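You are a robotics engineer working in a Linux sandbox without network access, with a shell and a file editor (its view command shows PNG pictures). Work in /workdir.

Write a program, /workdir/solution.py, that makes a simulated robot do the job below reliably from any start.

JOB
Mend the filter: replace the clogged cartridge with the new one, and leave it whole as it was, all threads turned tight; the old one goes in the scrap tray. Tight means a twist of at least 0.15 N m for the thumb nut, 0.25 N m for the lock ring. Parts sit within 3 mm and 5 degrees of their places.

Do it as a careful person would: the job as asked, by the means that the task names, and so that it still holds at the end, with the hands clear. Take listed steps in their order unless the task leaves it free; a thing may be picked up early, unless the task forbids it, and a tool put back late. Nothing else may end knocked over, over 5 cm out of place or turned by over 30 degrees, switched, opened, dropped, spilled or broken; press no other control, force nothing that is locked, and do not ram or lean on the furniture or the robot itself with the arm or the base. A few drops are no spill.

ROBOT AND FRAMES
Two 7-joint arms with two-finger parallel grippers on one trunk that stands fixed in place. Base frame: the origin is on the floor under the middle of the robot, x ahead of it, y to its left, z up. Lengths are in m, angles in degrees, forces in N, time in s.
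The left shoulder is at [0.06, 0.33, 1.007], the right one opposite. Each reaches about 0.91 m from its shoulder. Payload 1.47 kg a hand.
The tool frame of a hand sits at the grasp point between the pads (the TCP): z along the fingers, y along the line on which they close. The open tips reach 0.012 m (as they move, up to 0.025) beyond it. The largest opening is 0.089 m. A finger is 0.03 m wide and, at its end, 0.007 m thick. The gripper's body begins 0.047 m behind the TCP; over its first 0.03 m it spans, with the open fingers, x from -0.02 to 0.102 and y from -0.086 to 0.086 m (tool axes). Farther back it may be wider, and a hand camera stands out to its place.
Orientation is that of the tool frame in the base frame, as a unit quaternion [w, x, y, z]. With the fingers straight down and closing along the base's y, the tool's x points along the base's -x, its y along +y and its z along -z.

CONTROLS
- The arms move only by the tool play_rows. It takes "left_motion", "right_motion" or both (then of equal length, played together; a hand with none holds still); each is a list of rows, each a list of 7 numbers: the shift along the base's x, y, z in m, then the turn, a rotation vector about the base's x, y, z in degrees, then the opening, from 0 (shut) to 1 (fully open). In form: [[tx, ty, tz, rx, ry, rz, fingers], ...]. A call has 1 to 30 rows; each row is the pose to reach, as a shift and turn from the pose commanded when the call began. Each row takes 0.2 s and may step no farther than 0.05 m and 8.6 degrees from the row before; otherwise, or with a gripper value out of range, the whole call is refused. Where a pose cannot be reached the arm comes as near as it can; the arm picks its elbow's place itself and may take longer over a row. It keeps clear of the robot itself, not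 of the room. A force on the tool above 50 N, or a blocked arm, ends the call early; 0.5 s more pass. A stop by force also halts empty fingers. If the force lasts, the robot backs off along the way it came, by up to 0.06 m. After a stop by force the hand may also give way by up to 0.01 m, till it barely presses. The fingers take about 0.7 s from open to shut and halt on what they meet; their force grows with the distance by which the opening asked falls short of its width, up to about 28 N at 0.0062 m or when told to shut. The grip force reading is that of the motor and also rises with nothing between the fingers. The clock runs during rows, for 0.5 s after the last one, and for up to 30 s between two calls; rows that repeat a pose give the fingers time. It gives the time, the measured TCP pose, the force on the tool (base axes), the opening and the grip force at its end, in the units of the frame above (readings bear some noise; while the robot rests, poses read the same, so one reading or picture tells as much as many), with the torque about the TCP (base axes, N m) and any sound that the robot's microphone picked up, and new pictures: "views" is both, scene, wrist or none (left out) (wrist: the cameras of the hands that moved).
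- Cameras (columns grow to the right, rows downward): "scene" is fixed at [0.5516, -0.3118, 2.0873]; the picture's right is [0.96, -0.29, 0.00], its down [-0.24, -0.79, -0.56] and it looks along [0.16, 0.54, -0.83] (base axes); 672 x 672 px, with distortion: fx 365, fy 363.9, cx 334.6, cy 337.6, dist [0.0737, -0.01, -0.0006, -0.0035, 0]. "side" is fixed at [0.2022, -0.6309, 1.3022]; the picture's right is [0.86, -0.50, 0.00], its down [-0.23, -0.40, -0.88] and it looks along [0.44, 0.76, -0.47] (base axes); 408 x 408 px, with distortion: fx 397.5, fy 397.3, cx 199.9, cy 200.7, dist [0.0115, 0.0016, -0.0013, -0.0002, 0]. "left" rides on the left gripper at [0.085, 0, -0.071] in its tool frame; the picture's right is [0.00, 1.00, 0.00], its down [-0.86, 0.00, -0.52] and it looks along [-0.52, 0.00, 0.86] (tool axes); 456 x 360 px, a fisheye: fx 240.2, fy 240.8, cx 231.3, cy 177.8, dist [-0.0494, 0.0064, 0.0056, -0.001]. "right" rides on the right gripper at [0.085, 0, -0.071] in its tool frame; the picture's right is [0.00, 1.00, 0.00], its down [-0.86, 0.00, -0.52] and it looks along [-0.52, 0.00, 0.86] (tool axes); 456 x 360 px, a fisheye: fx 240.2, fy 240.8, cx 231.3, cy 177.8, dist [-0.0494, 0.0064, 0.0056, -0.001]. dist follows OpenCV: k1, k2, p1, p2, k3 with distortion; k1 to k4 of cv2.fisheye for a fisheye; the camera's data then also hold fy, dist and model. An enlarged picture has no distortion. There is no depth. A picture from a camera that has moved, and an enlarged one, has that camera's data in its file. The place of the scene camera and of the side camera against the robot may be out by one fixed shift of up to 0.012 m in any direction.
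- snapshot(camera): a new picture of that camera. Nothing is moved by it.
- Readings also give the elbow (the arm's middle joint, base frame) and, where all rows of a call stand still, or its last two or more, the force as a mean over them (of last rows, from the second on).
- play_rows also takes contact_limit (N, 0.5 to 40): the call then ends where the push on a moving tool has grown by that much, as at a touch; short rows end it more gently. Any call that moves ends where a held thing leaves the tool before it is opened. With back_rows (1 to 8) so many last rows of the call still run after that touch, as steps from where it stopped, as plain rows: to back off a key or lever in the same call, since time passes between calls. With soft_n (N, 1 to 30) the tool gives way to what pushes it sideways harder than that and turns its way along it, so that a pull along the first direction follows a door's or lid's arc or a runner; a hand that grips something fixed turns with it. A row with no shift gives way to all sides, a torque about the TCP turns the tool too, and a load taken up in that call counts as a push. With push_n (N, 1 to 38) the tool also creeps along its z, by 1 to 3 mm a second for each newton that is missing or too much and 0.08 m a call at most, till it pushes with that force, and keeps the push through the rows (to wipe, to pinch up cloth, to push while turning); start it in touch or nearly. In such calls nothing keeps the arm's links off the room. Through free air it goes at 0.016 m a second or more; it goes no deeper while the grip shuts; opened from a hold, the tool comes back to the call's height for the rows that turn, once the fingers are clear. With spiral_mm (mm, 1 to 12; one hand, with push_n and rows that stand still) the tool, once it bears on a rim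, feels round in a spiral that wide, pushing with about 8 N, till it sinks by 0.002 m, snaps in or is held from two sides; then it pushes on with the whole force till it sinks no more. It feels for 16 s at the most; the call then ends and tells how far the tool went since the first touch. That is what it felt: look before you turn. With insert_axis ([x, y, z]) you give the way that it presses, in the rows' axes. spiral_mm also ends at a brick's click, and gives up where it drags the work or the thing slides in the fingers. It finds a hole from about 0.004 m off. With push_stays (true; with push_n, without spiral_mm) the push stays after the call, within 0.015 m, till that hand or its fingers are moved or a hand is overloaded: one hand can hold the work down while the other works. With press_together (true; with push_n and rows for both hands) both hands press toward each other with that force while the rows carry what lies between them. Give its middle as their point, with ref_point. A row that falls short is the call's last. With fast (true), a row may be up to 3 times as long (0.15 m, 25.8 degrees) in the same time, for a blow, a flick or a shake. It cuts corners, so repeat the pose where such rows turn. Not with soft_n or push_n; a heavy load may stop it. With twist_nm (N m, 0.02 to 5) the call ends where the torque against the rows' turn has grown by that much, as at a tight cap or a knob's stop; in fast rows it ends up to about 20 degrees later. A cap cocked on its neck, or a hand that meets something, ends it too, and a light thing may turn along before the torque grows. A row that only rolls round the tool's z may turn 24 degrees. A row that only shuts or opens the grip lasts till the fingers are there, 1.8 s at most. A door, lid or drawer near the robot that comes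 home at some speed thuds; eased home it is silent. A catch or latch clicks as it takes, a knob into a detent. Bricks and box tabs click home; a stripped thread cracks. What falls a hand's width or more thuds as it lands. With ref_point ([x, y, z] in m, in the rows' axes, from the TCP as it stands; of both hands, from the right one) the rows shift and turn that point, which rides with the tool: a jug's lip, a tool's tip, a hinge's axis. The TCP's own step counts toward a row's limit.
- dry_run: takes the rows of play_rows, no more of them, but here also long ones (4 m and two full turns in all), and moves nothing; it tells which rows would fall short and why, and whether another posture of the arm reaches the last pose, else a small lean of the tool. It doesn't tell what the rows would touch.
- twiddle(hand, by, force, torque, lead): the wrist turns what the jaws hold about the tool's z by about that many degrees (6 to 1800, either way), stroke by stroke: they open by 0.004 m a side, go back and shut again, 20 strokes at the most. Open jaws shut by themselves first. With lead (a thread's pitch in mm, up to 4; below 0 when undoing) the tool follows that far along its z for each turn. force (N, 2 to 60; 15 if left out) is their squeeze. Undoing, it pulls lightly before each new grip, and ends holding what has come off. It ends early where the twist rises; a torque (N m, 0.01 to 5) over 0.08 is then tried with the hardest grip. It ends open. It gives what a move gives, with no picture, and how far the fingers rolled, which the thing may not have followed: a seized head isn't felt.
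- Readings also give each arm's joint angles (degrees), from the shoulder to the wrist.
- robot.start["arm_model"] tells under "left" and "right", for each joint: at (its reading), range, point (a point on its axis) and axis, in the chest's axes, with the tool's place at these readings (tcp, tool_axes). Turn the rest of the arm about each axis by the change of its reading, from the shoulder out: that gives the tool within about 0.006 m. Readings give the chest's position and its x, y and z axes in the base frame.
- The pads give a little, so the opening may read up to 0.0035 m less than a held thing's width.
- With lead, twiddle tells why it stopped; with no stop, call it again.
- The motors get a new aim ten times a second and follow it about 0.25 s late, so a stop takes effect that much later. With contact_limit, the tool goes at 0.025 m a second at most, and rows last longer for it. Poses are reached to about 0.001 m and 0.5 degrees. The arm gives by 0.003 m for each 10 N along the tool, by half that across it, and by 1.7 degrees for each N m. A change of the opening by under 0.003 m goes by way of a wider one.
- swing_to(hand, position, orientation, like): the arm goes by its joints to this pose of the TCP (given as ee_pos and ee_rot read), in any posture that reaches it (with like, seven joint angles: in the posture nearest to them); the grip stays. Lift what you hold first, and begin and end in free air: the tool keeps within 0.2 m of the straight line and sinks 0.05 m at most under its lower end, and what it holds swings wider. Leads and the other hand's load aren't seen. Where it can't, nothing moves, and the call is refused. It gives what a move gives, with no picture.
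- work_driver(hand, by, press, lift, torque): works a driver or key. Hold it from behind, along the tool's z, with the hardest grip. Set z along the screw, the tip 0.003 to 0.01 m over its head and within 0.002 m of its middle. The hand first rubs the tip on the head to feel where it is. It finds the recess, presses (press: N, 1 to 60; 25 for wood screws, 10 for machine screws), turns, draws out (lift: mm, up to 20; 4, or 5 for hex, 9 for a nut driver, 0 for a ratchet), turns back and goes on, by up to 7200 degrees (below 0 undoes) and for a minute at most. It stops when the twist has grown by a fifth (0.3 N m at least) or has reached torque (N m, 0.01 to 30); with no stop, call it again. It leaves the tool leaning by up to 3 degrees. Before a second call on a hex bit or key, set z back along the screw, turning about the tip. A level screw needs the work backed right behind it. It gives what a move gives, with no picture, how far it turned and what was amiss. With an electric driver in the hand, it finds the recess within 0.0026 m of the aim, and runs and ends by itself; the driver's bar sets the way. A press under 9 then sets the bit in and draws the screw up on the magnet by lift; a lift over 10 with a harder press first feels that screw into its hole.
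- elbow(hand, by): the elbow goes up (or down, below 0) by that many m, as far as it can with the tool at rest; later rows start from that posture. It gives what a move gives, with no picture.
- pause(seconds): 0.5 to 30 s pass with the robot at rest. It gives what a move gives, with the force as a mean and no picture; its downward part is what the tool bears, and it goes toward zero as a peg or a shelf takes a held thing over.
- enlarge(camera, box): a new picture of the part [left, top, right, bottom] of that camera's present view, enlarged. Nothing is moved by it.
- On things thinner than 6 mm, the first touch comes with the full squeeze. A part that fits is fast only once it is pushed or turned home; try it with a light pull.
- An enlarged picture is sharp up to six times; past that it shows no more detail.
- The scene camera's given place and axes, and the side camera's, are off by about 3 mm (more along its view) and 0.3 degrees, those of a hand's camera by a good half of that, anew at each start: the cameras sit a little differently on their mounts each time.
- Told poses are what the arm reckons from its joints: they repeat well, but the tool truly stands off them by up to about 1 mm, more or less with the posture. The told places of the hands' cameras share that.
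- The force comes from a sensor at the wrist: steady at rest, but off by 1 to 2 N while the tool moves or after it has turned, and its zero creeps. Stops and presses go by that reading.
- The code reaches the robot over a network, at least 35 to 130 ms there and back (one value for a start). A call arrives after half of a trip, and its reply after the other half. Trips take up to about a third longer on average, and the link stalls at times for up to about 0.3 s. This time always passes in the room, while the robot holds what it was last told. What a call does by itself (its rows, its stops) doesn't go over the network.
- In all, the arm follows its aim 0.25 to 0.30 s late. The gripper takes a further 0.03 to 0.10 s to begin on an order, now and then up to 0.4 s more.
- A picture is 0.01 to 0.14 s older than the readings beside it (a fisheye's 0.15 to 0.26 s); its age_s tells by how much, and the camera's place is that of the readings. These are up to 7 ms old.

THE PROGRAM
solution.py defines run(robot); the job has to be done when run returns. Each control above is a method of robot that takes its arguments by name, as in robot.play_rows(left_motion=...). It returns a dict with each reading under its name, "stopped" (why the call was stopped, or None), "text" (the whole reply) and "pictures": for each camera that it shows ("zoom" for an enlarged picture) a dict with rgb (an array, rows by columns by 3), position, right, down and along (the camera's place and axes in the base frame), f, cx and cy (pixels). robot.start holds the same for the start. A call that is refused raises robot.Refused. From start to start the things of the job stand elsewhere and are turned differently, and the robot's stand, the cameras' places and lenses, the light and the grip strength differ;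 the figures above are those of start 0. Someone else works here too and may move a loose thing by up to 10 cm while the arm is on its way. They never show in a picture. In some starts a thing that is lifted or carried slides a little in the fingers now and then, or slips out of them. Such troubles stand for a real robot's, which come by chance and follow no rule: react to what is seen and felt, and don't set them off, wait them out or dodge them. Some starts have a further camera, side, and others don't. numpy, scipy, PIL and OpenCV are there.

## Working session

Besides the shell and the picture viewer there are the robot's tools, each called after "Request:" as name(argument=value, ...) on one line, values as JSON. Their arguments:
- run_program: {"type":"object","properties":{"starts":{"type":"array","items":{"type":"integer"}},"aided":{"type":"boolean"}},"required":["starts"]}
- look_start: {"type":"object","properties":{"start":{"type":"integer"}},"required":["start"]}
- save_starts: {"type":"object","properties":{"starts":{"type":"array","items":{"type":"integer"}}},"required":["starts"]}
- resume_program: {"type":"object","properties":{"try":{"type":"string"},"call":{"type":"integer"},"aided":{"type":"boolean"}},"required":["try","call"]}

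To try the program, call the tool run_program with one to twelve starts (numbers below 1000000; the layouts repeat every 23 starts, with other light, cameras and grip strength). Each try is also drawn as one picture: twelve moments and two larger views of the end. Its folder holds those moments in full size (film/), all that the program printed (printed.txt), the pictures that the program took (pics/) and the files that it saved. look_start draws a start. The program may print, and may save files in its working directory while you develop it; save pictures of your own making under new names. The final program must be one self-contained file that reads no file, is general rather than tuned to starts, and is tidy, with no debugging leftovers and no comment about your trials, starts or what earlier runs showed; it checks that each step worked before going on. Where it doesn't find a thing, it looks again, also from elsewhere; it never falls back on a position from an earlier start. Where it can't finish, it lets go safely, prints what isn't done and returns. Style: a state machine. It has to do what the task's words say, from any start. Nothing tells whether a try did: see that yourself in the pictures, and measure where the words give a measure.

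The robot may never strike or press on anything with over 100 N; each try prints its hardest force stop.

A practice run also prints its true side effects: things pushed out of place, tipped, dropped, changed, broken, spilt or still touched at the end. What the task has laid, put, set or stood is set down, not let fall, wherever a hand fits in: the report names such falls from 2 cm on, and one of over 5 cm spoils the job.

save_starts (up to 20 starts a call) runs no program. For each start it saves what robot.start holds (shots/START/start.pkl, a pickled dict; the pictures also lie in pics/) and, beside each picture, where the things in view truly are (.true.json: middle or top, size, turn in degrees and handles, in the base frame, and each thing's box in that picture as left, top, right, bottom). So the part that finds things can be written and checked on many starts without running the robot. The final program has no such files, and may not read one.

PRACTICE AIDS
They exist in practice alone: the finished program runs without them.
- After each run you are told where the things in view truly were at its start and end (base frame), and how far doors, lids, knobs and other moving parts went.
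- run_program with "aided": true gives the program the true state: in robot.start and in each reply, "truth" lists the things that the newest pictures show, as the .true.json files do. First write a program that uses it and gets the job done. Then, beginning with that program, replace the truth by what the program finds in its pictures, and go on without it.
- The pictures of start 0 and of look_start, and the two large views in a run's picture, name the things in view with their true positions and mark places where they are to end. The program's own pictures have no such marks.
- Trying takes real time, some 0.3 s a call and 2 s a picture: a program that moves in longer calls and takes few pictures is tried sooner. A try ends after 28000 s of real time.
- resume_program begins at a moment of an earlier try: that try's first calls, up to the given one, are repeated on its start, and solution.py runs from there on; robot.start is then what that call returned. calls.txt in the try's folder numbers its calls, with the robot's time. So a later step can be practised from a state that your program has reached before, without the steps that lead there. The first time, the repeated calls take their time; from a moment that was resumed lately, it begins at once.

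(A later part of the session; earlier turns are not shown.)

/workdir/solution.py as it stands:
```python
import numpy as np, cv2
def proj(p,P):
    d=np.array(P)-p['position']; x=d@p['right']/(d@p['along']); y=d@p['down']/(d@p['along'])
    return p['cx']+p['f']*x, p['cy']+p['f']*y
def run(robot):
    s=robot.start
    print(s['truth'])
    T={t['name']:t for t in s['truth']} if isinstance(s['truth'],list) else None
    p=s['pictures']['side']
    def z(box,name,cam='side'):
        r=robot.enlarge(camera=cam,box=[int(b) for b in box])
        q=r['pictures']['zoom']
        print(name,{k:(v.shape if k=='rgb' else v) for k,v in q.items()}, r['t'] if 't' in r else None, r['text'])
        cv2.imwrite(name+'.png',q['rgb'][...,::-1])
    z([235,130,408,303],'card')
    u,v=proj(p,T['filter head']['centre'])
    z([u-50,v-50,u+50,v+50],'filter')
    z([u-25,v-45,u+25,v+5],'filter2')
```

Request:
run_program(starts=[21], aided=true)

```text
start 21: the program ran to its end; ended at 0 s after 3 calls; force stops 0; side effects: none; picture: runs/003_start21/film.png
truly, at the start (base frame, m): filter head middle [0.719, 0.28, 0.829], turned -130.0 degrees; new cartridge middle [0.824, 0.408, 0.785], turned -100.0 degrees; end disc middle [0.719, 0.28, 0.893], turned -130.0 degrees; filter dome middle [0.719, 0.28, 0.866], turned -130.0 degrees; thumb nut middle [0.719, 0.28, 0.904], turned -130.0 degrees; lock ring middle [0.719, 0.28, 0.81], turned -130.0 degrees; clogged cartridge middle [0.719, 0.28, 0.852], turned -130.0 degrees; filter scrap top [0.671, 0.095, 0.753], turned 70.0 degrees
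truly, at the end (base frame, m): filter head middle [0.719, 0.28, 0.829], turned -130.0 degrees; new cartridge middle [0.824, 0.408, 0.785], turned -100.0 degrees; end disc middle [0.719, 0.28, 0.893], turned -130.0 degrees; filter dome middle [0.719, 0.28, 0.866], turned -130.0 degrees; thumb nut middle [0.719, 0.28, 0.904], turned -130.0 degrees; lock ring middle [0.719, 0.28, 0.81], turned -130.0 degrees; clogged cartridge middle [0.719, 0.28, 0.852], turned -130.0 degrees; filter scrap top [0.671, 0.095, 0.753], turned 70.0 degrees
[{'name': 'filter head', 'centre': [0.719, 0.28, 0.829], 'size': [0.16, 0.11, 0.161], 'yaw': -130.0, 'tilt': 0, 'foot_top_z': [0.749, 0.91]}, {'name': 'new cartridge', 'centre': [0.824, 0.408, 0.785], 'size': [0.035, 0.033, 0.072], 'yaw': -100.0, 'tilt': 0, 'foot_top_z': [0.749, 0.821]}, {'name': 'end disc', 'centre': [0.719, 0.28, 0.893], 'size': [0.034, 0.032, 0.01], 'yaw': -130.0, 'tilt': 0, 'foot_top_z': [0.888, 0.898]}, {'name': 'filter dome', 'centre': [0.719, 0.28, 0.866], 'size': [0.051, 0.05, 0.111], 'yaw': -130.0, 'tilt': 0, 'foot_top_z': [0.811, 0.922]}, {'name': 'thumb nut', 'centre': [0.719, 0.28, 0.904], 'size': [0.025, 0.025, 0.012], 'yaw': -130.0, 'tilt': 0, 'foot_top_z': [0.898, 0.91]}, {'name': 'lock ring', 'centre': [0.719, 0.28, 0.81], 'size': [0.059, 0.059, 0.019], 'yaw': -130.0, 'tilt': 0, 'foot_top_z': [0.801, 0.82]}, {'name': 'clogged cartridge', 'centre': [0.719, 0.28, 0.852], 'size': [0.035, 0.033, 0.072], 'yaw': -130.0, 'tilt': 0, 'foot_top_z': [0.816, 0.888]}, {'name': 'filter scrap', 'top': [0.671, 0.095, 0.753], 'size': [0.124, 0.104], 'yaw': 70.0}]
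card {'position': array([ 0.3814, -0.8439,  1.2651]), 'right': array([ 0.9495, -0.3137,  0.    ]), 'down': array([-0.0914, -0.2765, -0.9567]), 'along': array([ 0.3001,  0.9084, -0.2912]), 'f': 1297.9, 'cx': -82.4, 'cy': 166.4, 'age_s': 0.06, 'rgb': (408, 408, 3)} None 2.36 times; it has an f, cx and cy of its own
filter {'position': array([ 0.3814, -0.8439,  1.2651]), 'right': array([ 0.9495, -0.3137,  0.    ]), 'down': array([-0.0914, -0.2765, -0.9567]), 'along': array([ 0.3001,  0.9084, -0.2912]), 'f': 2245.2, 'cx': 264.6, 'cy': 68.0, 'age_s': 0.104, 'rgb': (408, 408, 3)} None 4.08 times; it has an f, cx and cy of its own
filter2 {'position': array([ 0.3814, -0.8439,  1.2651]), 'right': array([ 0.9495, -0.3137,  0.    ]), 'down': array([-0.0914, -0.2765, -0.9567]), 'along': array([ 0.3001,  0.9084, -0.2912]), 'f': 4486.7, 'cx': 325.3, 'cy': 95.4, 'age_s': 0.107, 'rgb': (408, 408, 3)} None 8.15 times; it has an f, cx and cy of its own
```

```bash
cd /workdir; ls -R runs/003_start21 | head -40; cat runs/003_start21/calls.txt; cd runs/003_start21; python3 -c "
import cv2,numpy as np,glob
fs=[glob.glob('**/'+n+'.png',recursive=True)[0] for n in ['card','filter','filter2']]
cv2.imwrite('/workdir/v/a.png',np.hstack([cv2.resize(cv2.imread(f),None,fx=1.6,fy=1.6,interpolation=cv2.INTER_CUBIC) for f in fs]))"
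```

```text
runs/003_start21:
calls.txt
card.png
film
film.png
filter.png
filter2.png
pics
printed.txt
solution.py

runs/003_start21/film:
00_0s.png
01_0s.png
02_0s.png
03_0s.png
04_0s.png
05_0s.png
06_0s.png
07_0s.png
08_0s.png
09_0s.png
10_0s.png
11_0s.png

runs/003_start21/pics:
000_left.json
000_left.png
000_right.json
000_right.png
000_scene.json
000_scene.png
000_side.json
000_side.png
001_zoom.json
001_zoom.png
002_zoom.json
002_zoom.png
003_zoom.json
003_zoom.png
1 0.1 s enlarge
2 0.2 s enlarge
3 0.3 s enlarge
```

View /workdir/v/a.png

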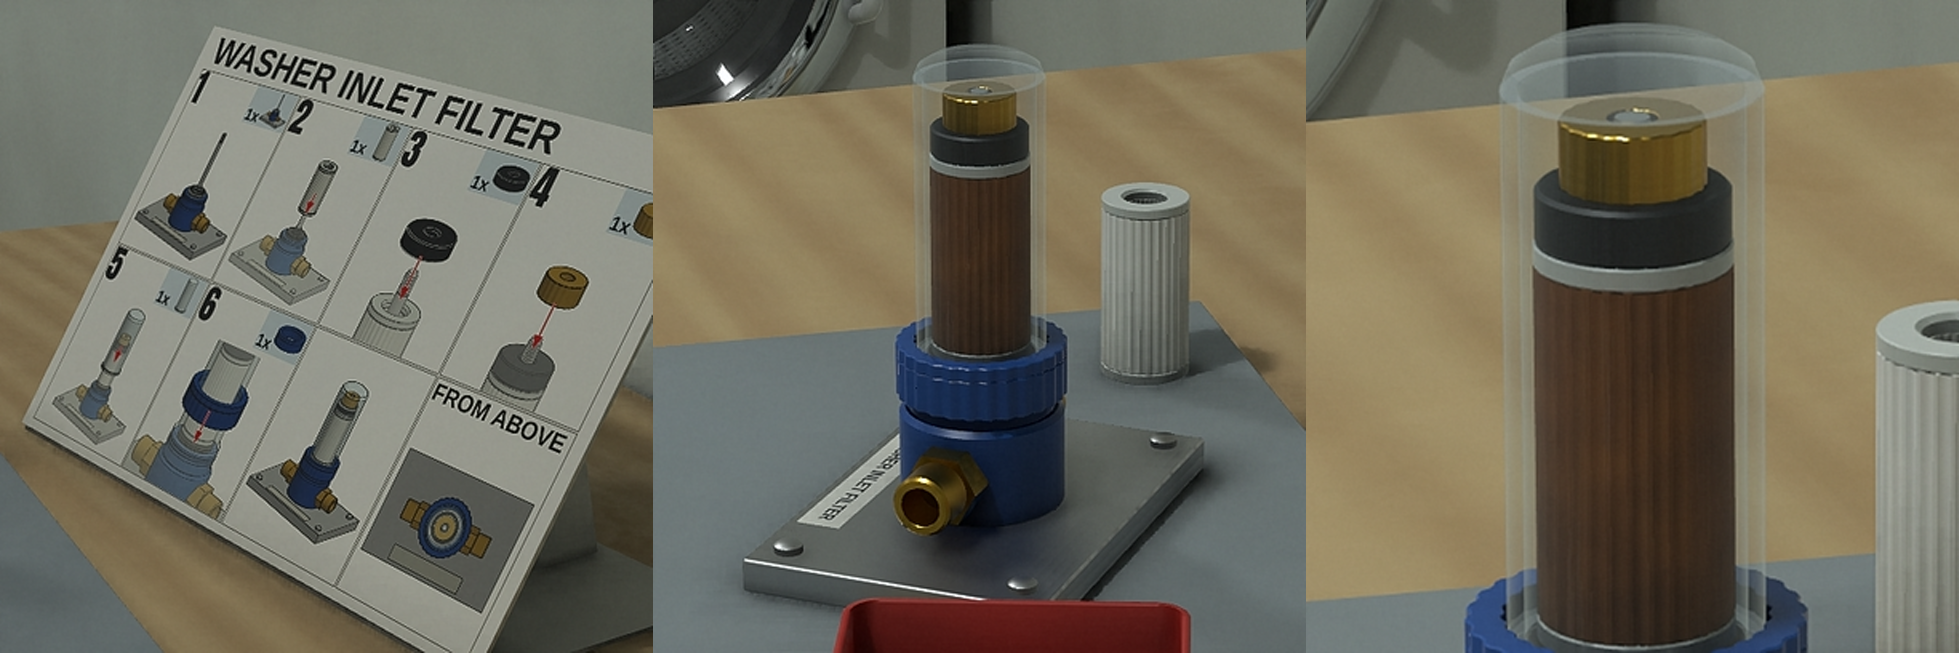

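```bash
cd /workdir; mkdir -p dev
cat > dev/kin.py <<'EOF'
import numpy as np
from scipy.spatial.transform import Rotation as Rot
class Arm:
    def __init__(s,m,chest):
        s.at=np.radians(m['at']); s.rng=np.radians(m['range']); s.p=np.array(m['point'])+chest; s.a=np.array(m['axis']); s.a/=np.linalg.norm(s.a,axis=1)[:,None]
        s.tcp=np.array(m['tcp'])+chest; s.R=Rot.from_matrix(np.array(m['tool_axes']).T).as_matrix()
    def fk(s,q):
        R=np.eye(3); t=np.zeros(3); P=[];A=[]
        for i in range(7):
            P.append(R@s.p[i]+t); A.append(R@s.a[i])
            Ri=Rot.from_rotvec(s.a[i]*(q[i]-s.at[i])).as_matrix()
            t=t+R@(s.p[i]-Ri@s.p[i]); R=R@Ri
        return R@s.tcp+t,R@s.R,np.array(P),np.array(A)
    def ik(s,p,R,q,n=60):
        q=q.copy()
        for _ in range(n):
            x,Q,P,A=s.fk(q)
            e=np.r_[p-x,0.3*Rot.from_matrix(R@Q.T).as_rotvec()]
            if np.abs(e).max()<2e-4: return q,True
            J=np.vstack([np.cross(A,x-P).T,0.3*A.T])
            dq=J.T@np.linalg.solve(J@J.T+1e-4*np.eye(6),e)
            dq*=min(1,0.3/np.abs(dq).max())
            q=np.clip(q+dq,s.rng[:,0],s.rng[:,1])
        return q,False
def toolR(head,pitch,up=True):
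    h=np.radians(head);a=np.radians(pitch)
    z=np.array([np.cos(h)*np.cos(a),np.sin(h)*np.cos(a),-np.sin(a)])
    x=np.array([np.cos(h)*np.sin(a),np.sin(h)*np.sin(a),np.cos(a)])*(1 if up else -1)
    return np.column_stack([x,np.cross(z,x),z])
EOF
cd dev; python3 -c "
from kin import *
import pickle
np.set_printoptions(precision=2,suppress=True,linewidth=200)
s=pickle.load(open('../shots/0/start.pkl','rb'))
for hand in ['left','right']:
  A=Arm(s['arm_model'][hand],np.array(s['chest position']))
  for up in [True]:
   for F in [(0.62,0.157),(0.724,0.284),(0.704,0.107)]:
    print(hand,F)
    for q0 in [[0,20,0,40,0,-60,0],[0,20,0,40,180,60,180],[0,20,0,40,-180,60,0]]:
      q,ok=A.ik(np.array([*F,.817]),toolR(0 if hand=='left' else 35,8,up),np.radians(q0),300)
      print('  ',ok,np.degrees(q))
print(Arm(s['arm_model']['left'],np.array(s['chest position'])).fk(np.zeros(7)))
print(Arm(s['arm_model']['right'],np.array(s['chest position'])).fk(np.zeros(7)))
"
```

```text
left (0.62, 0.157)
   True [ 16.79  59.24  13.68 121.5   24.93 -86.87 -10.72]
   True [-50.15  78.7   64.94 136.4  175.    83.1  114.76]
   True [  10.39   31.4    15.35  133.96 -154.22   71.13  166.  ]
left (0.724, 0.284)
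   True [  4.    61.18   3.2  109.89   6.13 -73.36  -3.78]
   True [-48.    59.62  53.39 118.2  175.    58.48 137.23]
   True [  -5.02   38.23   10.64  118.21 -175.     58.48  171.36]
left (0.704, 0.107)
   True [ 19.77  66.1   14.71  98.29  28.13 -73.48 -19.68]
   True [-39.45  90.14  70.21 115.47 175.    75.67 106.36]
   True [   4.05   44.01   23.82  113.15 -154.52   65.01  154.25]
right (0.62, 0.157)
   True [ 30.22  71.18  21.98  89.18   5.94 -62.55 -23.01]
   True [ -8.93  77.53  61.98  98.81 175.    50.8  121.27]
   True [  82.     62.42  -46.11   95.53 -162.91   39.73 -150.18]
right (0.724, 0.284)
   False [  50.41  109.04 -111.67   28.11    9.84   -9.54  104.93]
   False [ 25.18  94.91  66.36  32.59 175.    22.64 113.2 ]
   False [  44.02   91.98   -9.46   13.35 -147.62    7.79 -175.  ]
right (0.704, 0.107)
   True [ 23.75  74.15  16.89  79.76  -4.89 -53.81 -14.13]
   True [ 16.13  56.07  22.05  86.85 175.    41.45 164.86]
   True [  75.47   73.44  -54.55   86.3  -172.     39.82 -132.62]
(array([-0.04,  0.33,  1.89]), array([[-1.,  0.,  0.],
       [-0., -1.,  0.],
       [ 0.,  0.,  1.]]), array([[ 0.06,  0.33,  1.01],
       [ 0.06,  0.33,  1.01],
       [ 0.06,  0.33,  1.3 ],
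       [ 0.11,  0.33,  1.3 ],
       [ 0.04,  0.33,  1.64],
       [ 0.04,  0.33,  1.64],
       [-0.04,  0.33,  1.74]]), array([[ 0.,  0., -1.],
       [-0.,  1.,  0.],
       [ 0.,  0., -1.],
       [-0.,  1., -0.],
       [-0., -0., -1.],
       [-0.,  1.,  0.],
       [-0., -0., -1.]]))
(array([-0.04, -0.33,  1.89]), array([[-1.,  0.,  0.],
       [-0., -1., -0.],
       [ 0., -0.,  1.]]), array([[ 0.06, -0.33,  1.01],
       [ 0.06, -0.33,  1.01],
       [ 0.06, -0.33,  1.3 ],
       [ 0.11, -0.33,  1.3 ],
       [ 0.04, -0.33,  1.64],
       [ 0.04, -0.33,  1.64],
       [-0.04, -0.33,  1.74]]), array([[ 0.,  0.,  1.],
       [-0.,  1.,  0.],
       [ 0., -0.,  1.],
       [ 0.,  1.,  0.],
       [-0., -0.,  1.],
       [ 0.,  1.,  0.],
       [ 0., -0.,  1.]]))
```

```bash
cd /workdir; cat > dev/lib0.py <<'EOF'
import numpy as np, cv2, time, pickle
from scipy.spatial.transform import Rotation as Rot
np.set_printoptions(precision=4,suppress=True,linewidth=200)
OPEN=0.089
def q2R(q): return Rot.from_quat([q[1],q[2],q[3],q[0]]).as_matrix()
def R2q(R):
    x,y,z,w=Rot.from_matrix(R).as_quat(); return [float(w),float(x),float(y),float(z)]
def toolR(head,pitch,up=True):
    h=np.radians(head);a=np.radians(pitch)
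    z=np.array([np.cos(h)*np.cos(a),np.sin(h)*np.cos(a),-np.sin(a)])
    x=np.array([np.cos(h)*np.sin(a),np.sin(h)*np.sin(a),np.cos(a)])*(1 if up else -1)
    return np.column_stack([x,np.cross(z,x),z])
def down(cam): return toolR(cam,90)
class H:
    def __init__(s,robot,name='left',g=None):
        s.robot=robot;s.n=name;s.r=robot.start;s.g=g if g is not None else min(1,s.w/OPEN)
    p=property(lambda s:np.array(s.r[s.n+'_ee_pos']))
    R=property(lambda s:q2R(s.r[s.n+'_ee_rot']))
    F=property(lambda s:np.array(s.r[s.n+'_contact_force']))
    T=property(lambda s:np.array(s.r[s.n+'_wrist_torque']))
    w=property(lambda s:s.r[s.n+'_gripper_width'])
    q=property(lambda s:np.array(s.r[s.n+'_joint angles']))
    def log(s,tag=''):
        R=s.R
        print(f"{tag} t={s.r['t']} p={s.p} z={R[:,2].round(3)} yaw={np.degrees(np.arctan2(-R[0,1],R[1,1])):.1f} F={s.F} T={s.T} w={s.w} ff={s.r[s.n+'_finger_force']} q={s.q.round(0)} stop={s.r['stopped']}")
        extra=[l for l in s.r['text'].split('\n') if not l.startswith(('left_','right_','t:','chest'))]
        if extra: print('     >>',' | '.join(extra))
    def rows(s,rows,**k):
        s.r=s.robot.play_rows(**{s.n+'_motion':[[float(v) for v in r] for r in rows]},**k); s.g=rows[-1][6]; return s.r
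    def rel(s,d=(0,0,0),rv=(0,0,0),g=None,step=0.04,ang=8,hold=0,**k):
        d=np.array(d,float);rv=np.array(rv,float); g=s.g if g is None else g
        n=max(1,int(np.ceil(max(np.linalg.norm(d)/step,np.linalg.norm(rv)/ang))))
        if n+hold>30:
            s.rel(d/2,rv/2,g,step,ang,0,**k)
            if s.r['stopped']: return s.r
            return s.rel(d/2,rv/2,g,step,ang,hold,**k)
        return s.rows([[*(d*min(i,n)/n),*(rv*min(i,n)/n),g] for i in range(1,n+1+hold)],**k)
    def to(s,p,R=None,**k):
        rv=np.zeros(3) if R is None else np.degrees(Rot.from_matrix(R@s.R.T).as_rotvec())
        return s.rel(np.array(p)-s.p,rv,**k)
    def grip(s,w,**k): return s.rows([[0,0,0,0,0,0,min(1,w/OPEN)]]*3,**k)
    def swing(s,p,R,like=None):
        k={} if like is None else {'like':list(like)}
        s.r=s.robot.swing_to(hand=s.n,position=[float(v) for v in p],orientation=R2q(R),**k)
    def call(s,f,**k):
        s.r=getattr(s.robot,f)(**k); return s.r
def truth(r): return {t['name']:t for t in r['truth']}
def show(r,names):
    T=truth(r)
    for n in names:
        if n in T: print('     TRUE',n,T[n].get('centre'),T[n]['yaw'],T[n].get('tilt'))
def project(c,P):
    d=np.atleast_2d(P)-c['position']; X=np.stack([d@c['right'],d@c['down'],d@c['along']],1)
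    x=X[:,:2]/X[:,2:]; r=np.linalg.norm(x,axis=1,keepdims=True)+1e-12
    if c.get('model')=='fisheye':
        th=np.arctan(r);k=c['dist']; x=x/r*th*(1+k[0]*th**2+k[1]*th**4+k[2]*th**6+k[3]*th**8)
    elif c.get('model')=='radial':
        k=c['dist']; x=x*(1+k[0]*r**2+k[1]*r**4)
    return x*[c['f'],c.get('fy',c['f'])]+[c['cx'],c['cy']]
def zoom(robot,cam,c,P,half,name=None):
    u,v=project(c,P)[0]; h,w=c['rgb'].shape[:2]
    hx=half*w/h
    u=np.clip(u,hx,w-hx);v=np.clip(v,half,h-half)
    r=robot.enlarge(camera=cam,box=[int(u-hx),int(v-half),int(u+hx),int(v+half)])
    z=r['pictures']['zoom']
    if name: cv2.imwrite(name+'.png',z['rgb'][...,::-1])
    return z
EOF
cat > dev/e1.py <<'EOF'
def run(robot):
    L=H(robot); T=truth(robot.start); F=np.array(T['filter head']['centre']); F[2]=0
    sc=robot.start['pictures']['scene']
    L.to(F+[-0.03,0,1.05],down(180),views='wrist'); L.log('look')
    zoom(robot,'left',L.r['pictures']['left'],F+[0,0,.85],60,'z_look')
    L.to(F+[0,0,0.96],down(180),views='wrist'); L.log('look2')
    zoom(robot,'left',L.r['pictures']['left'],F+[0,0,.89],60,'z_look2')
    L.to(F+[-0.12,0,1.02]);
    R=toolR(0,10)
    L.swing(F+[-0.12,0,0.98],R,like=[10,55,5,110,10,-75,-5]); L.log('swing')
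    L.to(F+[-0.09,0,0.818],R,views='wrist'); L.log('pre')
    L.to(F+[-0.006,0,0.818],R,contact_limit=8,views='both'); L.log('at')
    zoom(robot,'scene',sc,F+[-0.1,0,.83],130,'z_at')
    L.grip(0); L.log('gripped')
    ref=[0.006,0,0]
    L.rel(rv=(0,0,30),ang=4,ref_point=ref,views='scene'); L.log('turn'); show(L.r,['lock ring','filter dome','filter head'])
    zoom(robot,'scene',sc,F+[-0.03,0,.83],60,'z_turn')
EOF
cat dev/lib0.py dev/e1.py > solution.py
```

```text
(no output)
```

Request:
run_program(starts=[22], aided=true)

```text
start 22: the program ran to its end; ended at 22 s after 12 calls; force stops 0; side effects: filter collar is still touched; picture: runs/004_start22/film.png
truly, at the start (base frame, m): filter head middle [0.629, 0.237, 0.829], turned -68.0 degrees; new cartridge middle [0.666, 0.435, 0.785], turned -76.0 degrees; end disc middle [0.629, 0.237, 0.893], turned -68.0 degrees; filter dome middle [0.629, 0.237, 0.866], turned -68.0 degrees; thumb nut middle [0.629, 0.237, 0.904], turned -68.0 degrees; lock ring middle [0.629, 0.237, 0.81], turned -68.0 degrees; clogged cartridge middle [0.629, 0.237, 0.852], turned -68.0 degrees; filter scrap top [0.644, -0.106, 0.753], turned -90.0 degrees; scrap tray middle [0.644, -0.106, 0.764], turned -90.0 degrees
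truly, at the end (base frame, m): filter head middle [0.629, 0.237, 0.829], turned -68.0 degrees; new cartridge middle [0.666, 0.435, 0.785], turned -76.0 degrees; end disc middle [0.629, 0.237, 0.893], turned -68.0 degrees; filter dome middle [0.629, 0.237, 0.866], turned -68.0 degrees; thumb nut middle [0.629, 0.237, 0.904], turned -68.0 degrees; lock ring middle [0.629, 0.237, 0.811], turned -39.0 degrees; clogged cartridge middle [0.629, 0.237, 0.852], turned -68.0 degrees; filter scrap top [0.644, -0.106, 0.753], turned -90.0 degrees; filter board middle [0.646, 0.134, 0.744], turned -90.0 degrees; filter leaflet middle [0.912, 0.065, 0.873], turned -90.0 degrees; scrap tray middle [0.644, -0.106, 0.764], turned -90.0 degrees
look t=3.2 p=[0.5985 0.2371 1.0508] z=[ 0.  0. -1.] yaw=-0.0 F=[ 0.  -0.2 -0.2] T=[0.01 0.   0.  ] w=0.0888 ff=0.1 q=[  34.   15.  -29.   86.    8.   81. -175.] stop=None
     >> left joints allow a turn about the tool's z of: [0.0, -360.0]
look2 t=5.2 p=[0.6293 0.2368 0.9593] z=[ 0.  0. -1.] yaw=-0.0 F=[-0.1  0.3 -0.2] T=[-0.05 -0.01  0.  ] w=0.0888 ff=0.0 q=[  24.   22.  -18.   91.    7.   68. -175.] stop=None
     >> left joints allow a turn about the tool's z of: [0.0, -360.0]
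swing t=12.9 p=[0.5089 0.2373 0.9804] z=[ 0.984  0.001 -0.176] yaw=-179.9 F=[0.6 0.  1.2] T=[ 0.    0.18 -0.04] w=0.0888 ff=0.0 q=[102.  82. -95. 167. -14. -64.  88.] stop=None
pre t=14.5 p=[0.5392 0.2375 0.817 ] z=[ 0.984  0.002 -0.176] yaw=-179.9 F=[0.5 0.  0.8] T=[ 0.01  0.14 -0.05] w=0.0888 ff=0.1 q=[ 96. 102. -59. 153.  22. -61.  93.] stop=None
     >> left joints allow a turn about the tool's z of: [290.0, -160.0]
at t=18.4 p=[0.623  0.2363 0.8189] z=[ 0.986 -0.001 -0.168] yaw=179.9 F=[0.1 0.  0. ] T=[ 0.   -0.01 -0.01] w=0.0888 ff=0.0 q=[ 82. 101. -67. 138.  18. -59.  88.] stop=None
     >> left joints allow a turn about the tool's z of: [280.0, -270.0]
gripped t=20.1 p=[0.623  0.2366 0.8191] z=[ 0.986 -0.005 -0.166] yaw=179.7 F=[ 2.1 -0.1 -0.1] T=[ 0.07 -0.17  0.32] w=0.0587 ff=27.3 q=[ 81. 101. -67. 138.  18. -60.  88.] stop=None
     >> left joints allow a turn about the tool's z of: [280.0, -270.0]
turn t=22.3 p=[0.6237 0.2333 0.819 ] z=[ 0.856  0.49  -0.165] yaw=-150.2 F=[-1.  -0.3  0.2] T=[-0.08  0.07  0.  ] w=0.0587 ff=27.4 q=[ 99.  99. -68. 131.  27.  -6.  83.] stop=None
     >> left joints allow a turn about the tool's z of: [350.0, -130.0]
     TRUE lock ring [0.629, 0.237, 0.811] -39.0 0
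     TRUE filter dome [0.629, 0.237, 0.866] -68.0 0
     TRUE filter head [0.629, 0.237, 0.829] -68.0 0
```

```bash
cd /workdir; cat > dev/mont.py <<'EOF'
import sys,cv2,numpy as np
def mont(fs,out,cols,h=400,label=True):
    ims=[]
    for f in fs:
        im=cv2.imread(f) if isinstance(f,str) else f
        im=cv2.resize(im,(int(im.shape[1]*h/im.shape[0]),h),interpolation=cv2.INTER_AREA if im.shape[0]>h else cv2.INTER_CUBIC)
        if label and isinstance(f,str): cv2.putText(im,f.split('/')[-1][:-4],(4,16),0,0.5,(0,255,255),1)
        ims.append(im)
    rows=[np.hstack(ims[i:i+cols]) for i in range(0,len(ims),cols)]
    W=max(r.shape[1] for r in rows)
    cv2.imwrite(out,np.vstack([np.pad(r,((0,0),(0,W-r.shape[1]),(0,0))) for r in rows]))
if __name__=='__main__':
    mont(sys.argv[3:],'/workdir/v/a.jpg',int(sys.argv[1]),int(sys.argv[2]))
EOF
cd runs/004_start22; ls pics/*.png; python3 ../../dev/mont.py 4 400 pics/001_left.png z_look.png pics/003_left.png z_look2.png pics/00[6-7]_left.png z_at.png z_turn.png
```

```text
pics/000_left.png
pics/000_right.png
pics/000_scene.png
pics/000_side.png
pics/001_left.png
pics/002_zoom.png
pics/003_left.png
pics/005_zoom.png
pics/009_left.png
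pics/010_left.png
pics/010_scene.png
pics/011_zoom.png
pics/013_scene.png
pics/014_zoom.png[ WARN:0@0.059] global loadsave.cpp:275 findDecoder imread_('pics/00[6-7]_left.png'): can't open/read file: check file path/integrity
Traceback (most recent call last):
  File "/workdir/runs/004_start22/../../dev/mont.py", line 13, in <module>
    mont(sys.argv[3:],'/workdir/v/a.jpg',int(sys.argv[1]),int(sys.argv[2]))
    ~~~~^^^^^^^^^^^^^^^^^^^^^^^^^^^^^^^^^^^^^^^^^^^^^^^^^^^^^^^^^^^^^^^^^^^
  File "/workdir/runs/004_start22/../../dev/mont.py", line 6, in mont
    im=cv2.resize(im,(int(im.shape[1]*h/im.shape[0]),h),interpolation=cv2.INTER_AREA if im.shape[0]>h else cv2.INTER_CUBIC)
                          ^^^^^^^^
AttributeError: 'NoneType' object has no attribute 'shape'
```

View /workdir/v/a.jpg

```text
The path /workdir/v/a.jpg does not exist. Please provide a valid path.
```

```bash
cd /workdir/runs/004_start22; python3 ../../dev/mont.py 4 380 pics/001_left.png z_look.png pics/003_left.png z_look2.png pics/009_left.png pics/010_scene.png z_at.png z_turn.png
```

```text
(no output)
```

View /workdir/v/a.jpg

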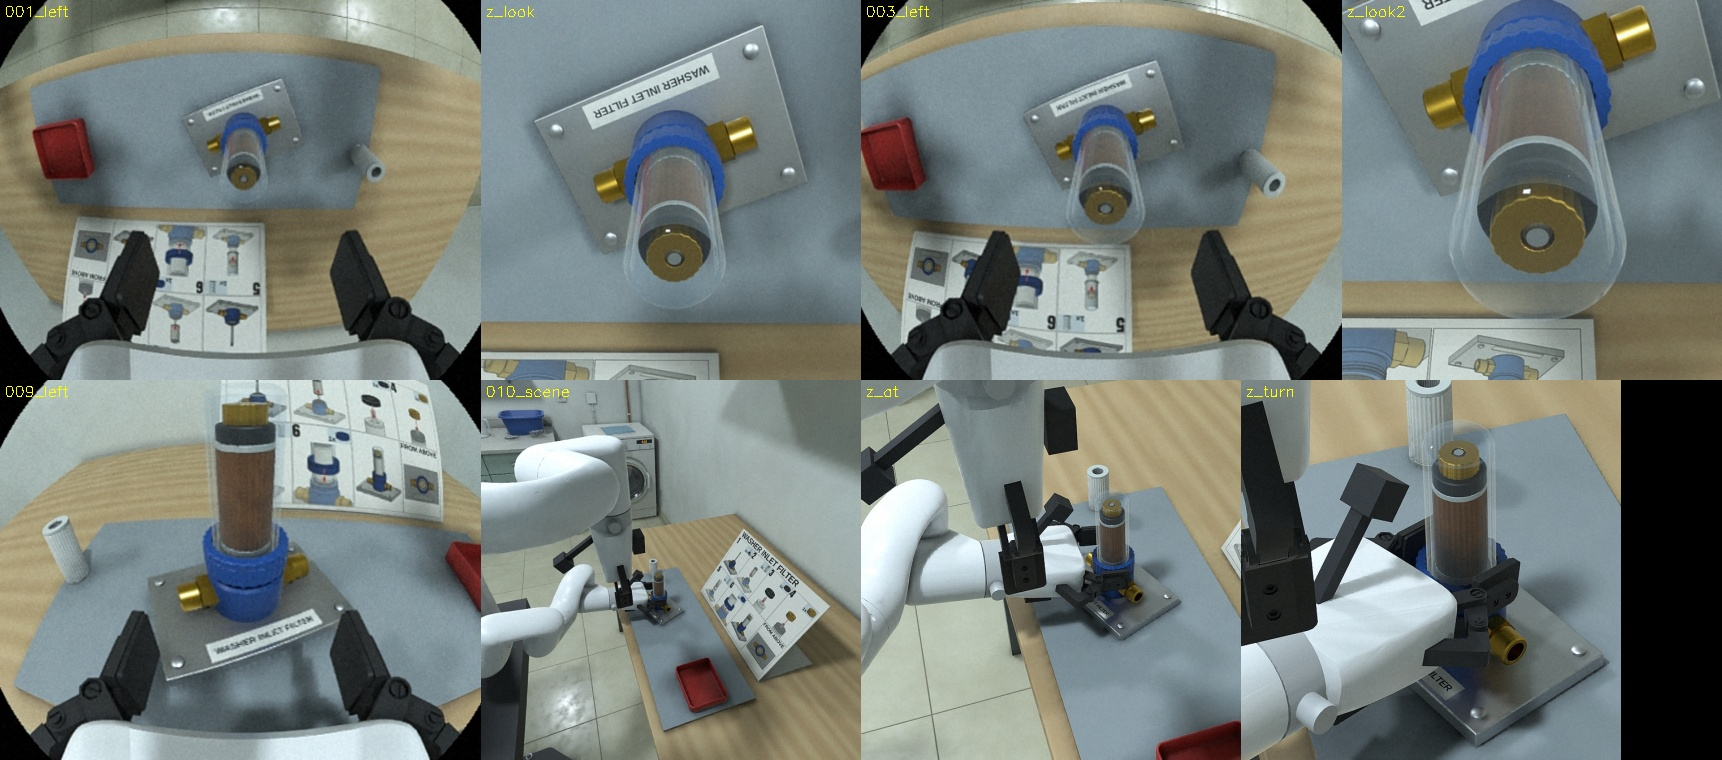

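```bash
cd /workdir
cat > dev/e2.py <<'EOF'
def arc(L,F,h1,z,back=0.006,pitch=10,ang=8,dz=0,**k):
    h0=np.degrees(np.arctan2(L.R[1,2],L.R[0,2]))
    ref=np.r_[F[:2]-L.p[:2],0]
    L.rel(d=(0,0,dz),rv=(0,0,h1-h0),ang=ang,ref_point=[float(v) for v in ref],**k)
def pose(F,h,z,back=0.006,pitch=10):
    return np.array([F[0]-back*np.cos(np.radians(h)),F[1]-back*np.sin(np.radians(h)),z]),toolR(h,pitch)
def run(robot):
    L=H(robot,g=0); F=np.array([0.629,0.2367,0])
    for i in range(12):
        L.grip(0.075)
        arc(L,F,-40,0.819); L.to(*pose(F,-40,0.819)); 
        if i<2: L.log('back'); print(L.r['left_elbow'])
        L.grip(0); L.log('gripped')
        arc(L,F,50,0.819,dz=0.0005,views='wrist'); L.log('turn'); show(L.r,['lock ring','filter dome'])
        if i<2: print(L.r['left_elbow'])
        L.rel(d=(0,0,0.003),step=0.001,contact_limit=8); L.log('   pull')
        if L.F[2]>-3 and not L.r['stopped']: break
        L.rel(d=(0,0,-0.002))
EOF
cat dev/lib0.py dev/e2.py > solution.py
```

```text
(no output)
```

Request:
resume_program(try="004_start22", call=12, aided=true)

```text
start 22: the program ran to its end; ended at 122 s after 62 calls; force stops 0; side effects: filter collar is still touched; picture: runs/005_start22/film.png
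truly, at the start (base frame, m): filter head middle [0.629, 0.237, 0.829], turned -68.0 degrees; new cartridge middle [0.666, 0.435, 0.785], turned -76.0 degrees; end disc middle [0.629, 0.237, 0.893], turned -68.0 degrees; filter dome middle [0.629, 0.237, 0.866], turned -68.0 degrees; thumb nut middle [0.629, 0.237, 0.904], turned -68.0 degrees; lock ring middle [0.629, 0.237, 0.81], turned -68.0 degrees; clogged cartridge middle [0.629, 0.237, 0.852], turned -68.0 degrees; filter scrap top [0.644, -0.106, 0.753], turned -90.0 degrees; scrap tray middle [0.644, -0.106, 0.764], turned -90.0 degrees
truly, at the end (base frame, m): filter head middle [0.629, 0.237, 0.829], turned -68.0 degrees; new cartridge middle [0.666, 0.435, 0.785], turned -76.0 degrees; end disc middle [0.629, 0.237, 0.893], turned -68.0 degrees; filter dome middle [0.629, 0.237, 0.866], turned -68.0 degrees; thumb nut middle [0.629, 0.237, 0.904], turned -68.0 degrees; lock ring middle [0.629, 0.237, 0.817], turned -56.0 degrees; clogged cartridge middle [0.629, 0.237, 0.852], turned -68.0 degrees; filter scrap top [0.644, -0.106, 0.753], turned -90.0 degrees; filter board middle [0.646, 0.134, 0.744], turned -90.0 degrees; filter leaflet middle [0.912, 0.065, 0.873], turned -90.0 degrees; scrap tray middle [0.644, -0.106, 0.764], turned -90.0 degrees
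2  1.8 -0.7] T=[-0.05 -0.12  0.05] w=0.0584 ff=27.5 q=[ 58. 118. -81. 123.  19. -95.  96.] stop=None
     >> left joints allow a turn about the tool's z of: [270.0, -80.0]
turn t=98.7 p=[0.6254 0.2316 0.8249] z=[ 0.639  0.752 -0.162] yaw=-130.5 F=[2.1 2.4 0. ] T=[ 0.   -0.04 -0.01] w=0.0584 ff=28.0 q=[ 97.  98. -74. 117.  16.  27.  93.] stop=None
     >> left joints allow a turn about the tool's z of: [320.0, -100.0]
     TRUE lock ring [0.629, 0.237, 0.814] 148.0 0
     TRUE filter dome [0.629, 0.237, 0.866] -68.0 0
   pull t=99.9 p=[0.6253 0.2316 0.8249] z=[ 0.64   0.75  -0.166] yaw=-130.6 F=[ 4.7  1.9 -5. ] T=[ 0.03 -0.1   0.03] w=0.0584 ff=27.5 q=[ 97.  98. -74. 117.  16.  27.  93.] stop=None
     >> left joints allow a turn about the tool's z of: [320.0, -100.0]
gripped t=107.5 p=[0.6229 0.2398 0.8252] z=[ 0.867 -0.47  -0.162] yaw=151.4 F=[ 1.3  1.3 -0.5] T=[-0.02 -0.07  0.13] w=0.0587 ff=28.1 q=[ 58. 117. -81. 123.  19. -95.  96.] stop=None
     >> left joints allow a turn about the tool's z of: [270.0, -80.0]
turn t=110.1 p=[0.6247 0.2309 0.8261] z=[ 0.64   0.752 -0.16 ] yaw=-130.5 F=[-1.5  1.3  0.5] T=[ 0.04 -0.01  0.04] w=0.0587 ff=27.7 q=[ 98.  98. -74. 117.  16.  27.  93.] stop=None
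     >> left joints allow a turn about the tool's z of: [320.0, -100.0]
     TRUE lock ring [0.629, 0.237, 0.815] -135.0 0
     TRUE filter dome [0.629, 0.237, 0.866] -68.0 0
   pull t=111.3 p=[0.6247 0.2309 0.8261] z=[ 0.641  0.751 -0.161] yaw=-130.5 F=[ 1.8  2.4 -4.9] T=[ 0.01 -0.11  0.02] w=0.0587 ff=27.3 q=[ 98.  98. -74. 117.  16.  27.  93.] stop=None
     >> left joints allow a turn about the tool's z of: [320.0, -100.0]
gripped t=118.3 p=[0.6234 0.2397 0.8266] z=[ 0.866 -0.471 -0.165] yaw=151.4 F=[ 1.3  1.8 -0.3] T=[-0.03 -0.07  0.08] w=0.0584 ff=27.6 q=[ 58. 117. -81. 123.  18. -95.  97.] stop=None
     >> left joints allow a turn about the tool's z of: [270.0, -80.0]
turn t=120.9 p=[0.6248 0.2312 0.8269] z=[ 0.64   0.752 -0.16 ] yaw=-130.5 F=[0.9 0.6 0.6] T=[-0.02  0.    0.04] w=0.0584 ff=27.5 q=[ 98.  98. -74. 117.  15.  27.  94.] stop=None
     >> left joints allow a turn about the tool's z of: [320.0, -100.0]
     TRUE lock ring [0.629, 0.237, 0.815] -56.0 0
     TRUE filter dome [0.629, 0.237, 0.866] -68.0 0
   pull t=122.1 p=[0.6249 0.2312 0.829 ] z=[ 0.64   0.752 -0.16 ] yaw=-130.5 F=[0. 0. 0.] T=[-0.02  0.01  0.  ] w=0.0584 ff=28.5 q=[ 98.  98. -74. 118.  15.  27.  93.] stop=None
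     >> left joints allow a turn about the tool's z of: [320.0, -100.0]
```

```bash
cd /workdir/runs/005_start22; grep -E "TRUE lock|pull|back|^\[" printed.txt | cut -c1-200; grep -E "^gripped" printed.txt | cut -c1-200 | head -3; tail -8 calls.txt; ls film; python3 ../../dev/mont.py 3 520 film/0[3-5]*.png
```

```text
back t=26.7 p=[0.6243 0.2378 0.818 ] z=[ 0.861 -0.479 -0.17 ] yaw=150.9 F=[ 0.1 -0.3 -0.3] T=[-0.01 -0.03  0.03] w=0.0749 ff=0.0 q=[ 58. 118. -81. 122.  19. -94.  96.] stop=None
[0.2389, 0.141, 0.8631]
     TRUE lock ring [0.629, 0.237, 0.811] 39.0 0
[0.074, 0.0391, 0.944]
   pull t=32.0 p=[0.626  0.2327 0.8187] z=[ 0.639  0.751 -0.165] yaw=-130.4 F=[ 2.2  2.2 -6. ] T=[ 0.02 -0.16  0.  ] w=0.0578 ff=27.7 q=[ 97. 100. -74. 117.  18.  27.  93.] stop=None
back t=38.1 p=[0.6256 0.2364 0.8198] z=[ 0.858 -0.484 -0.171] yaw=150.6 F=[ 0.  -0.4 -0.7] T=[-0.04 -0.08  0.07] w=0.0749 ff=0.1 q=[ 58. 118. -81. 122.  19. -95.  96.] stop=None
[0.2399, 0.141, 0.8649]
     TRUE lock ring [0.629, 0.237, 0.812] 117.0 0
[0.075, 0.0389, 0.9471]
   pull t=43.5 p=[0.6268 0.2337 0.8202] z=[ 0.64   0.75  -0.167] yaw=-130.5 F=[ 5.   0.9 -5. ] T=[ 0.   -0.12  0.03] w=0.0587 ff=27.8 q=[ 97.  99. -74. 117.  17.  26.  93.] stop=None
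     TRUE lock ring [0.629, 0.237, 0.812] -164.0 0
   pull t=54.9 p=[0.627  0.2337 0.8212] z=[ 0.636  0.755 -0.16 ] yaw=-130.2 F=[ 2.8  1.5 -4.9] T=[-0.07 -0.1  -0.05] w=0.0578 ff=28.3 q=[ 97.  99. -74. 117.  17.  27.  93.] stop=None
     TRUE lock ring [0.629, 0.237, 0.813] -86.0 0
   pull t=66.1 p=[0.6264 0.2332 0.8218] z=[ 0.633  0.757 -0.163] yaw=-130.0 F=[ 4.6  0.9 -5. ] T=[0.09 0.06 0.  ] w=0.0587 ff=28.0 q=[ 97. 100. -74. 116.  18.  28.  92.] stop=None
     TRUE lock ring [0.629, 0.237, 0.813] -8.0 0
   pull t=77.5 p=[0.6265 0.2333 0.823 ] z=[ 0.641  0.75  -0.163] yaw=-130.5 F=[ 2.9  2.5 -4.9] T=[-0.03 -0.15 -0.02] w=0.0578 ff=27.1 q=[ 97.  99. -74. 117.  17.  27.  93.] stop=None
     TRUE lock ring [0.629, 0.237, 0.814] 70.0 0
   pull t=88.9 p=[0.6259 0.2324 0.8242] z=[ 0.64   0.751 -0.163] yaw=-130.6 F=[ 3.3  2.3 -4.9] T=[-0.04 -0.09  0.01] w=0.0587 ff=28.3 q=[ 97.  99. -74. 117.  17.  27.  92.] stop=None
     TRUE lock ring [0.629, 0.237, 0.814] 148.0 0
   pull t=99.9 p=[0.6253 0.2316 0.8249] z=[ 0.64   0.75  -0.166] yaw=-130.6 F=[ 4.7  1.9 -5. ] T=[ 0.03 -0.1   0.03] w=0.0584 ff=27.5 q=[ 97.  98. -74. 117.  16.  27.  93.] stop=None
     TRUE lock ring [0.629, 0.237, 0.815] -135.0 0
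   pull t=111.3 p=[0.6247 0.2309 0.8261] z=[ 0.641  0.751 -0.161] yaw=-130.5 F=[ 1.8  2.4 -4.9] T=[ 0.01 -0.11  0.02] w=0.0587 ff=27.3 q=[ 98.  98. -74. 117.  16.  27.  93.] stop=None
     TRUE lock ring [0.629, 0.237, 0.815] -56.0 0
   pull t=122.1 p=[0.6249 0.2312 0.829 ] z=[ 0.64   0.752 -0.16 ] yaw=-130.5 F=[0. 0. 0.] T=[-0.02  0.01  0.  ] w=0.0584 ff=28.5 q=[ 98.  98. -74. 118.  15.  27.  93.] stop=None
gripped t=28.3 p=[0.6248 0.2391 0.818 ] z=[ 0.861 -0.479 -0.17 ] yaw=150.9 F=[ 2.1  1.8 -0.3] T=[-0.1   0.01  0.06] w=0.0578 ff=27.7 q=[ 58. 118. -81. 122.  19. -95.  96.] stop=None
gripped t=39.7 p=[0.626  0.2386 0.8199] z=[ 0.861 -0.479 -0.172] yaw=150.9 F=[ 2.   2.1 -0.5] T=[-0.06 -0.09  0.06] w=0.0587 ff=27.8 q=[ 58. 117. -81. 122.  18. -95.  96.] stop=None
gripped t=51.1 p=[0.626  0.2387 0.8207] z=[ 0.859 -0.484 -0.167] yaw=150.6 F=[ 0.3  3.8 -0.3] T=[-0.08 -0.16  0.06] w=0.0578 ff=27.8 q=[ 58. 118. -81. 121.  19. -95.  96.] stop=None
67 111.3 s play_rows
68 112.0 s play_rows
69 113.4 s play_rows
70 116.2 s play_rows
71 117.0 s play_rows
72 118.3 s play_rows
73 120.9 s play_rows
74 122.1 s play_rows
00_0s.png
01_13s.png
02_24s.png
03_37s.png
04_49s.png
05_60s.png
06_66s.png
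07_78s.png
08_89s.png
09_100s.png
10_111s.png
11_122s.png
```

View /workdir/v/a.jpg

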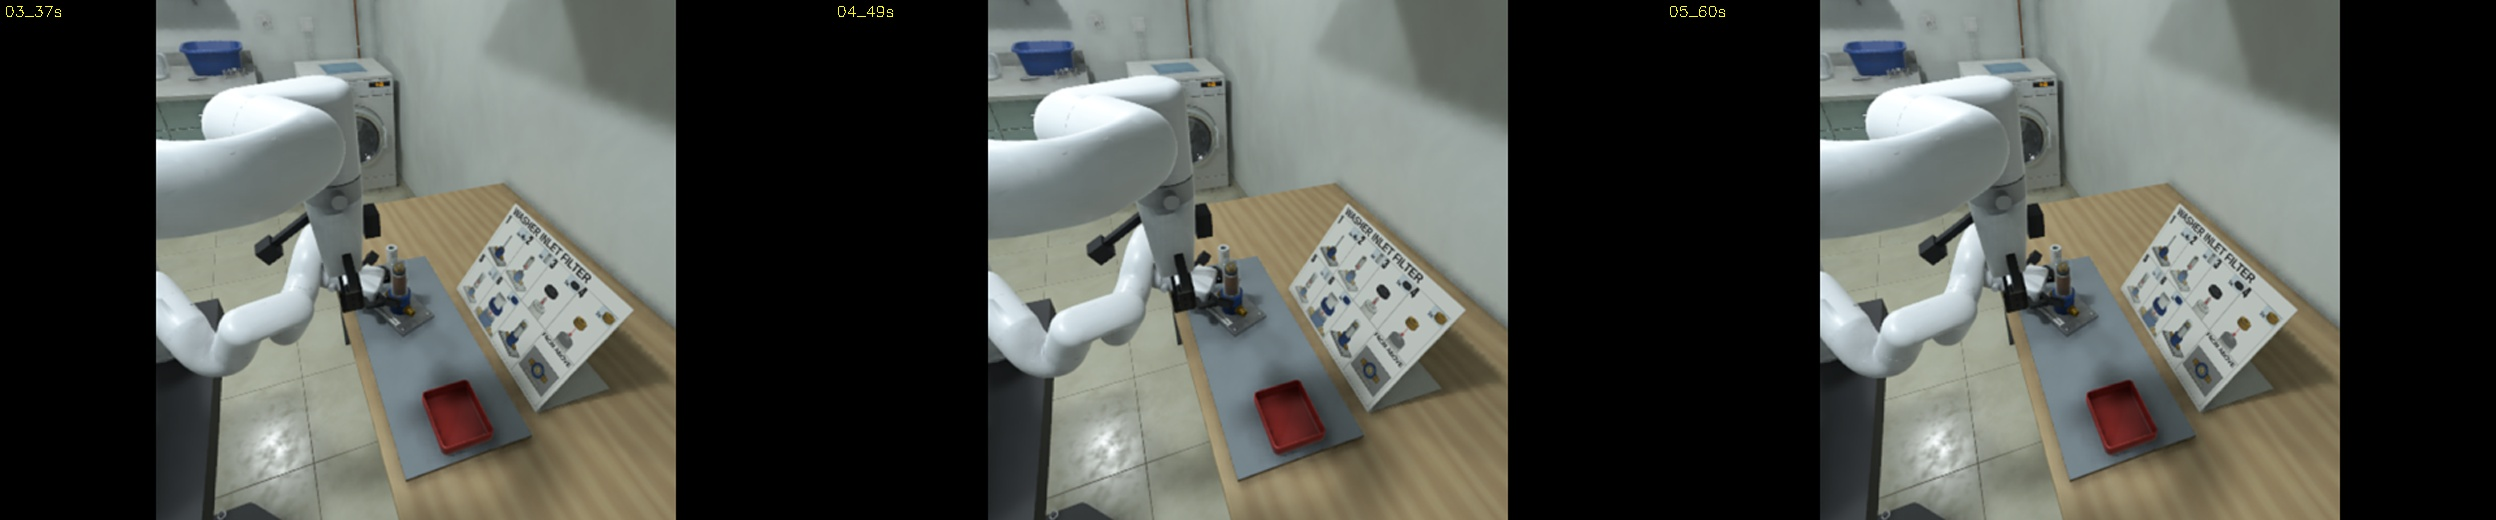

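```bash
cd /workdir
cat > dev/e3.py <<'EOF'
def pics(robot,L,name,P=None,half=70):
    r=robot.snapshot(camera='left'); c=r['pictures']['left']
    zoom(robot,'left',c,L.p+L.R[:,2]*0.02 if P is None else P,half,name)
    return r
def setdown(L,z,tag):
    L.to([L.p[0],L.p[1],z+0.008]); L.rel(d=(0,0,-0.014),step=0.002,contact_limit=3); L.log(tag+' down')
def run(robot):
    t0=time.time()
    L=H(robot,g=0); F=np.array([0.629,0.2367,0])
    L.rel(d=(0,0,-0.002)); L.grip(0.08); L.log('open')
    L.rel(d=-0.07*L.R[:,2]); L.rel(d=(0,0,0.15)); L.log('up')
    R=toolR(-10,70,True)
    L.swing(F+[-0.02,0,1.0],R,like=[10,20,0,90,0,50,0]); L.log('swing')
    L.to(F+[0,0,0.97],R,g=0.8,views='wrist'); show(L.r,['lock ring','filter dome'])
    L.to(F+[0,0,0.905],R,contact_limit=6); L.log('at dome')
    L.grip(0); L.log('gripped'); pics(robot,L,'dome_grip')
    L.rel(d=(0,0,0.02),contact_limit=6); L.log('lift')
    L.rel(d=(0,0,0.105),step=0.02,views='both'); L.log('lifted'); show(L.r,['lock ring','filter dome','thumb nut'])
    S=np.array([0.72,0.09,0])
    L.to(S+[0,0,L.p[2]],step=0.03)
    L.to(S+[0,0,0.905-0.062+0.02],step=0.03)
    L.rel(d=(0,0,-0.03),step=0.003,contact_limit=3); L.log('dome down')
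    L.grip(0.07); L.rel(d=(0,0,0.13),views='wrist'); show(L.r,['lock ring','filter dome'])
    R=down(-10)
    L.to(F+[0,0,0.96],R,g=0.5); L.log('over nut'); pics(robot,L,'nut_over',F+[0,0,0.91])
    L.to(F+[0,0,0.9245],R,contact_limit=5); L.log('at nut')
    L.grip(0); L.log('gripped'); r=pics(robot,L,'nut_grip')
    print('real',time.time()-t0)
    for i in range(4):
        L.call('twiddle',hand='left',by=-720,force=20,lead=-1.0); L.log('twiddle'); print(L.r['text'].split('\n')[0])
        show(robot.snapshot(camera='left'),['thumb nut','end disc'])
        if L.w<0.027: break
    print('real',time.time()-t0)
EOF
cat dev/lib0.py dev/e3.py > solution.py
```

```text
(no output)
```

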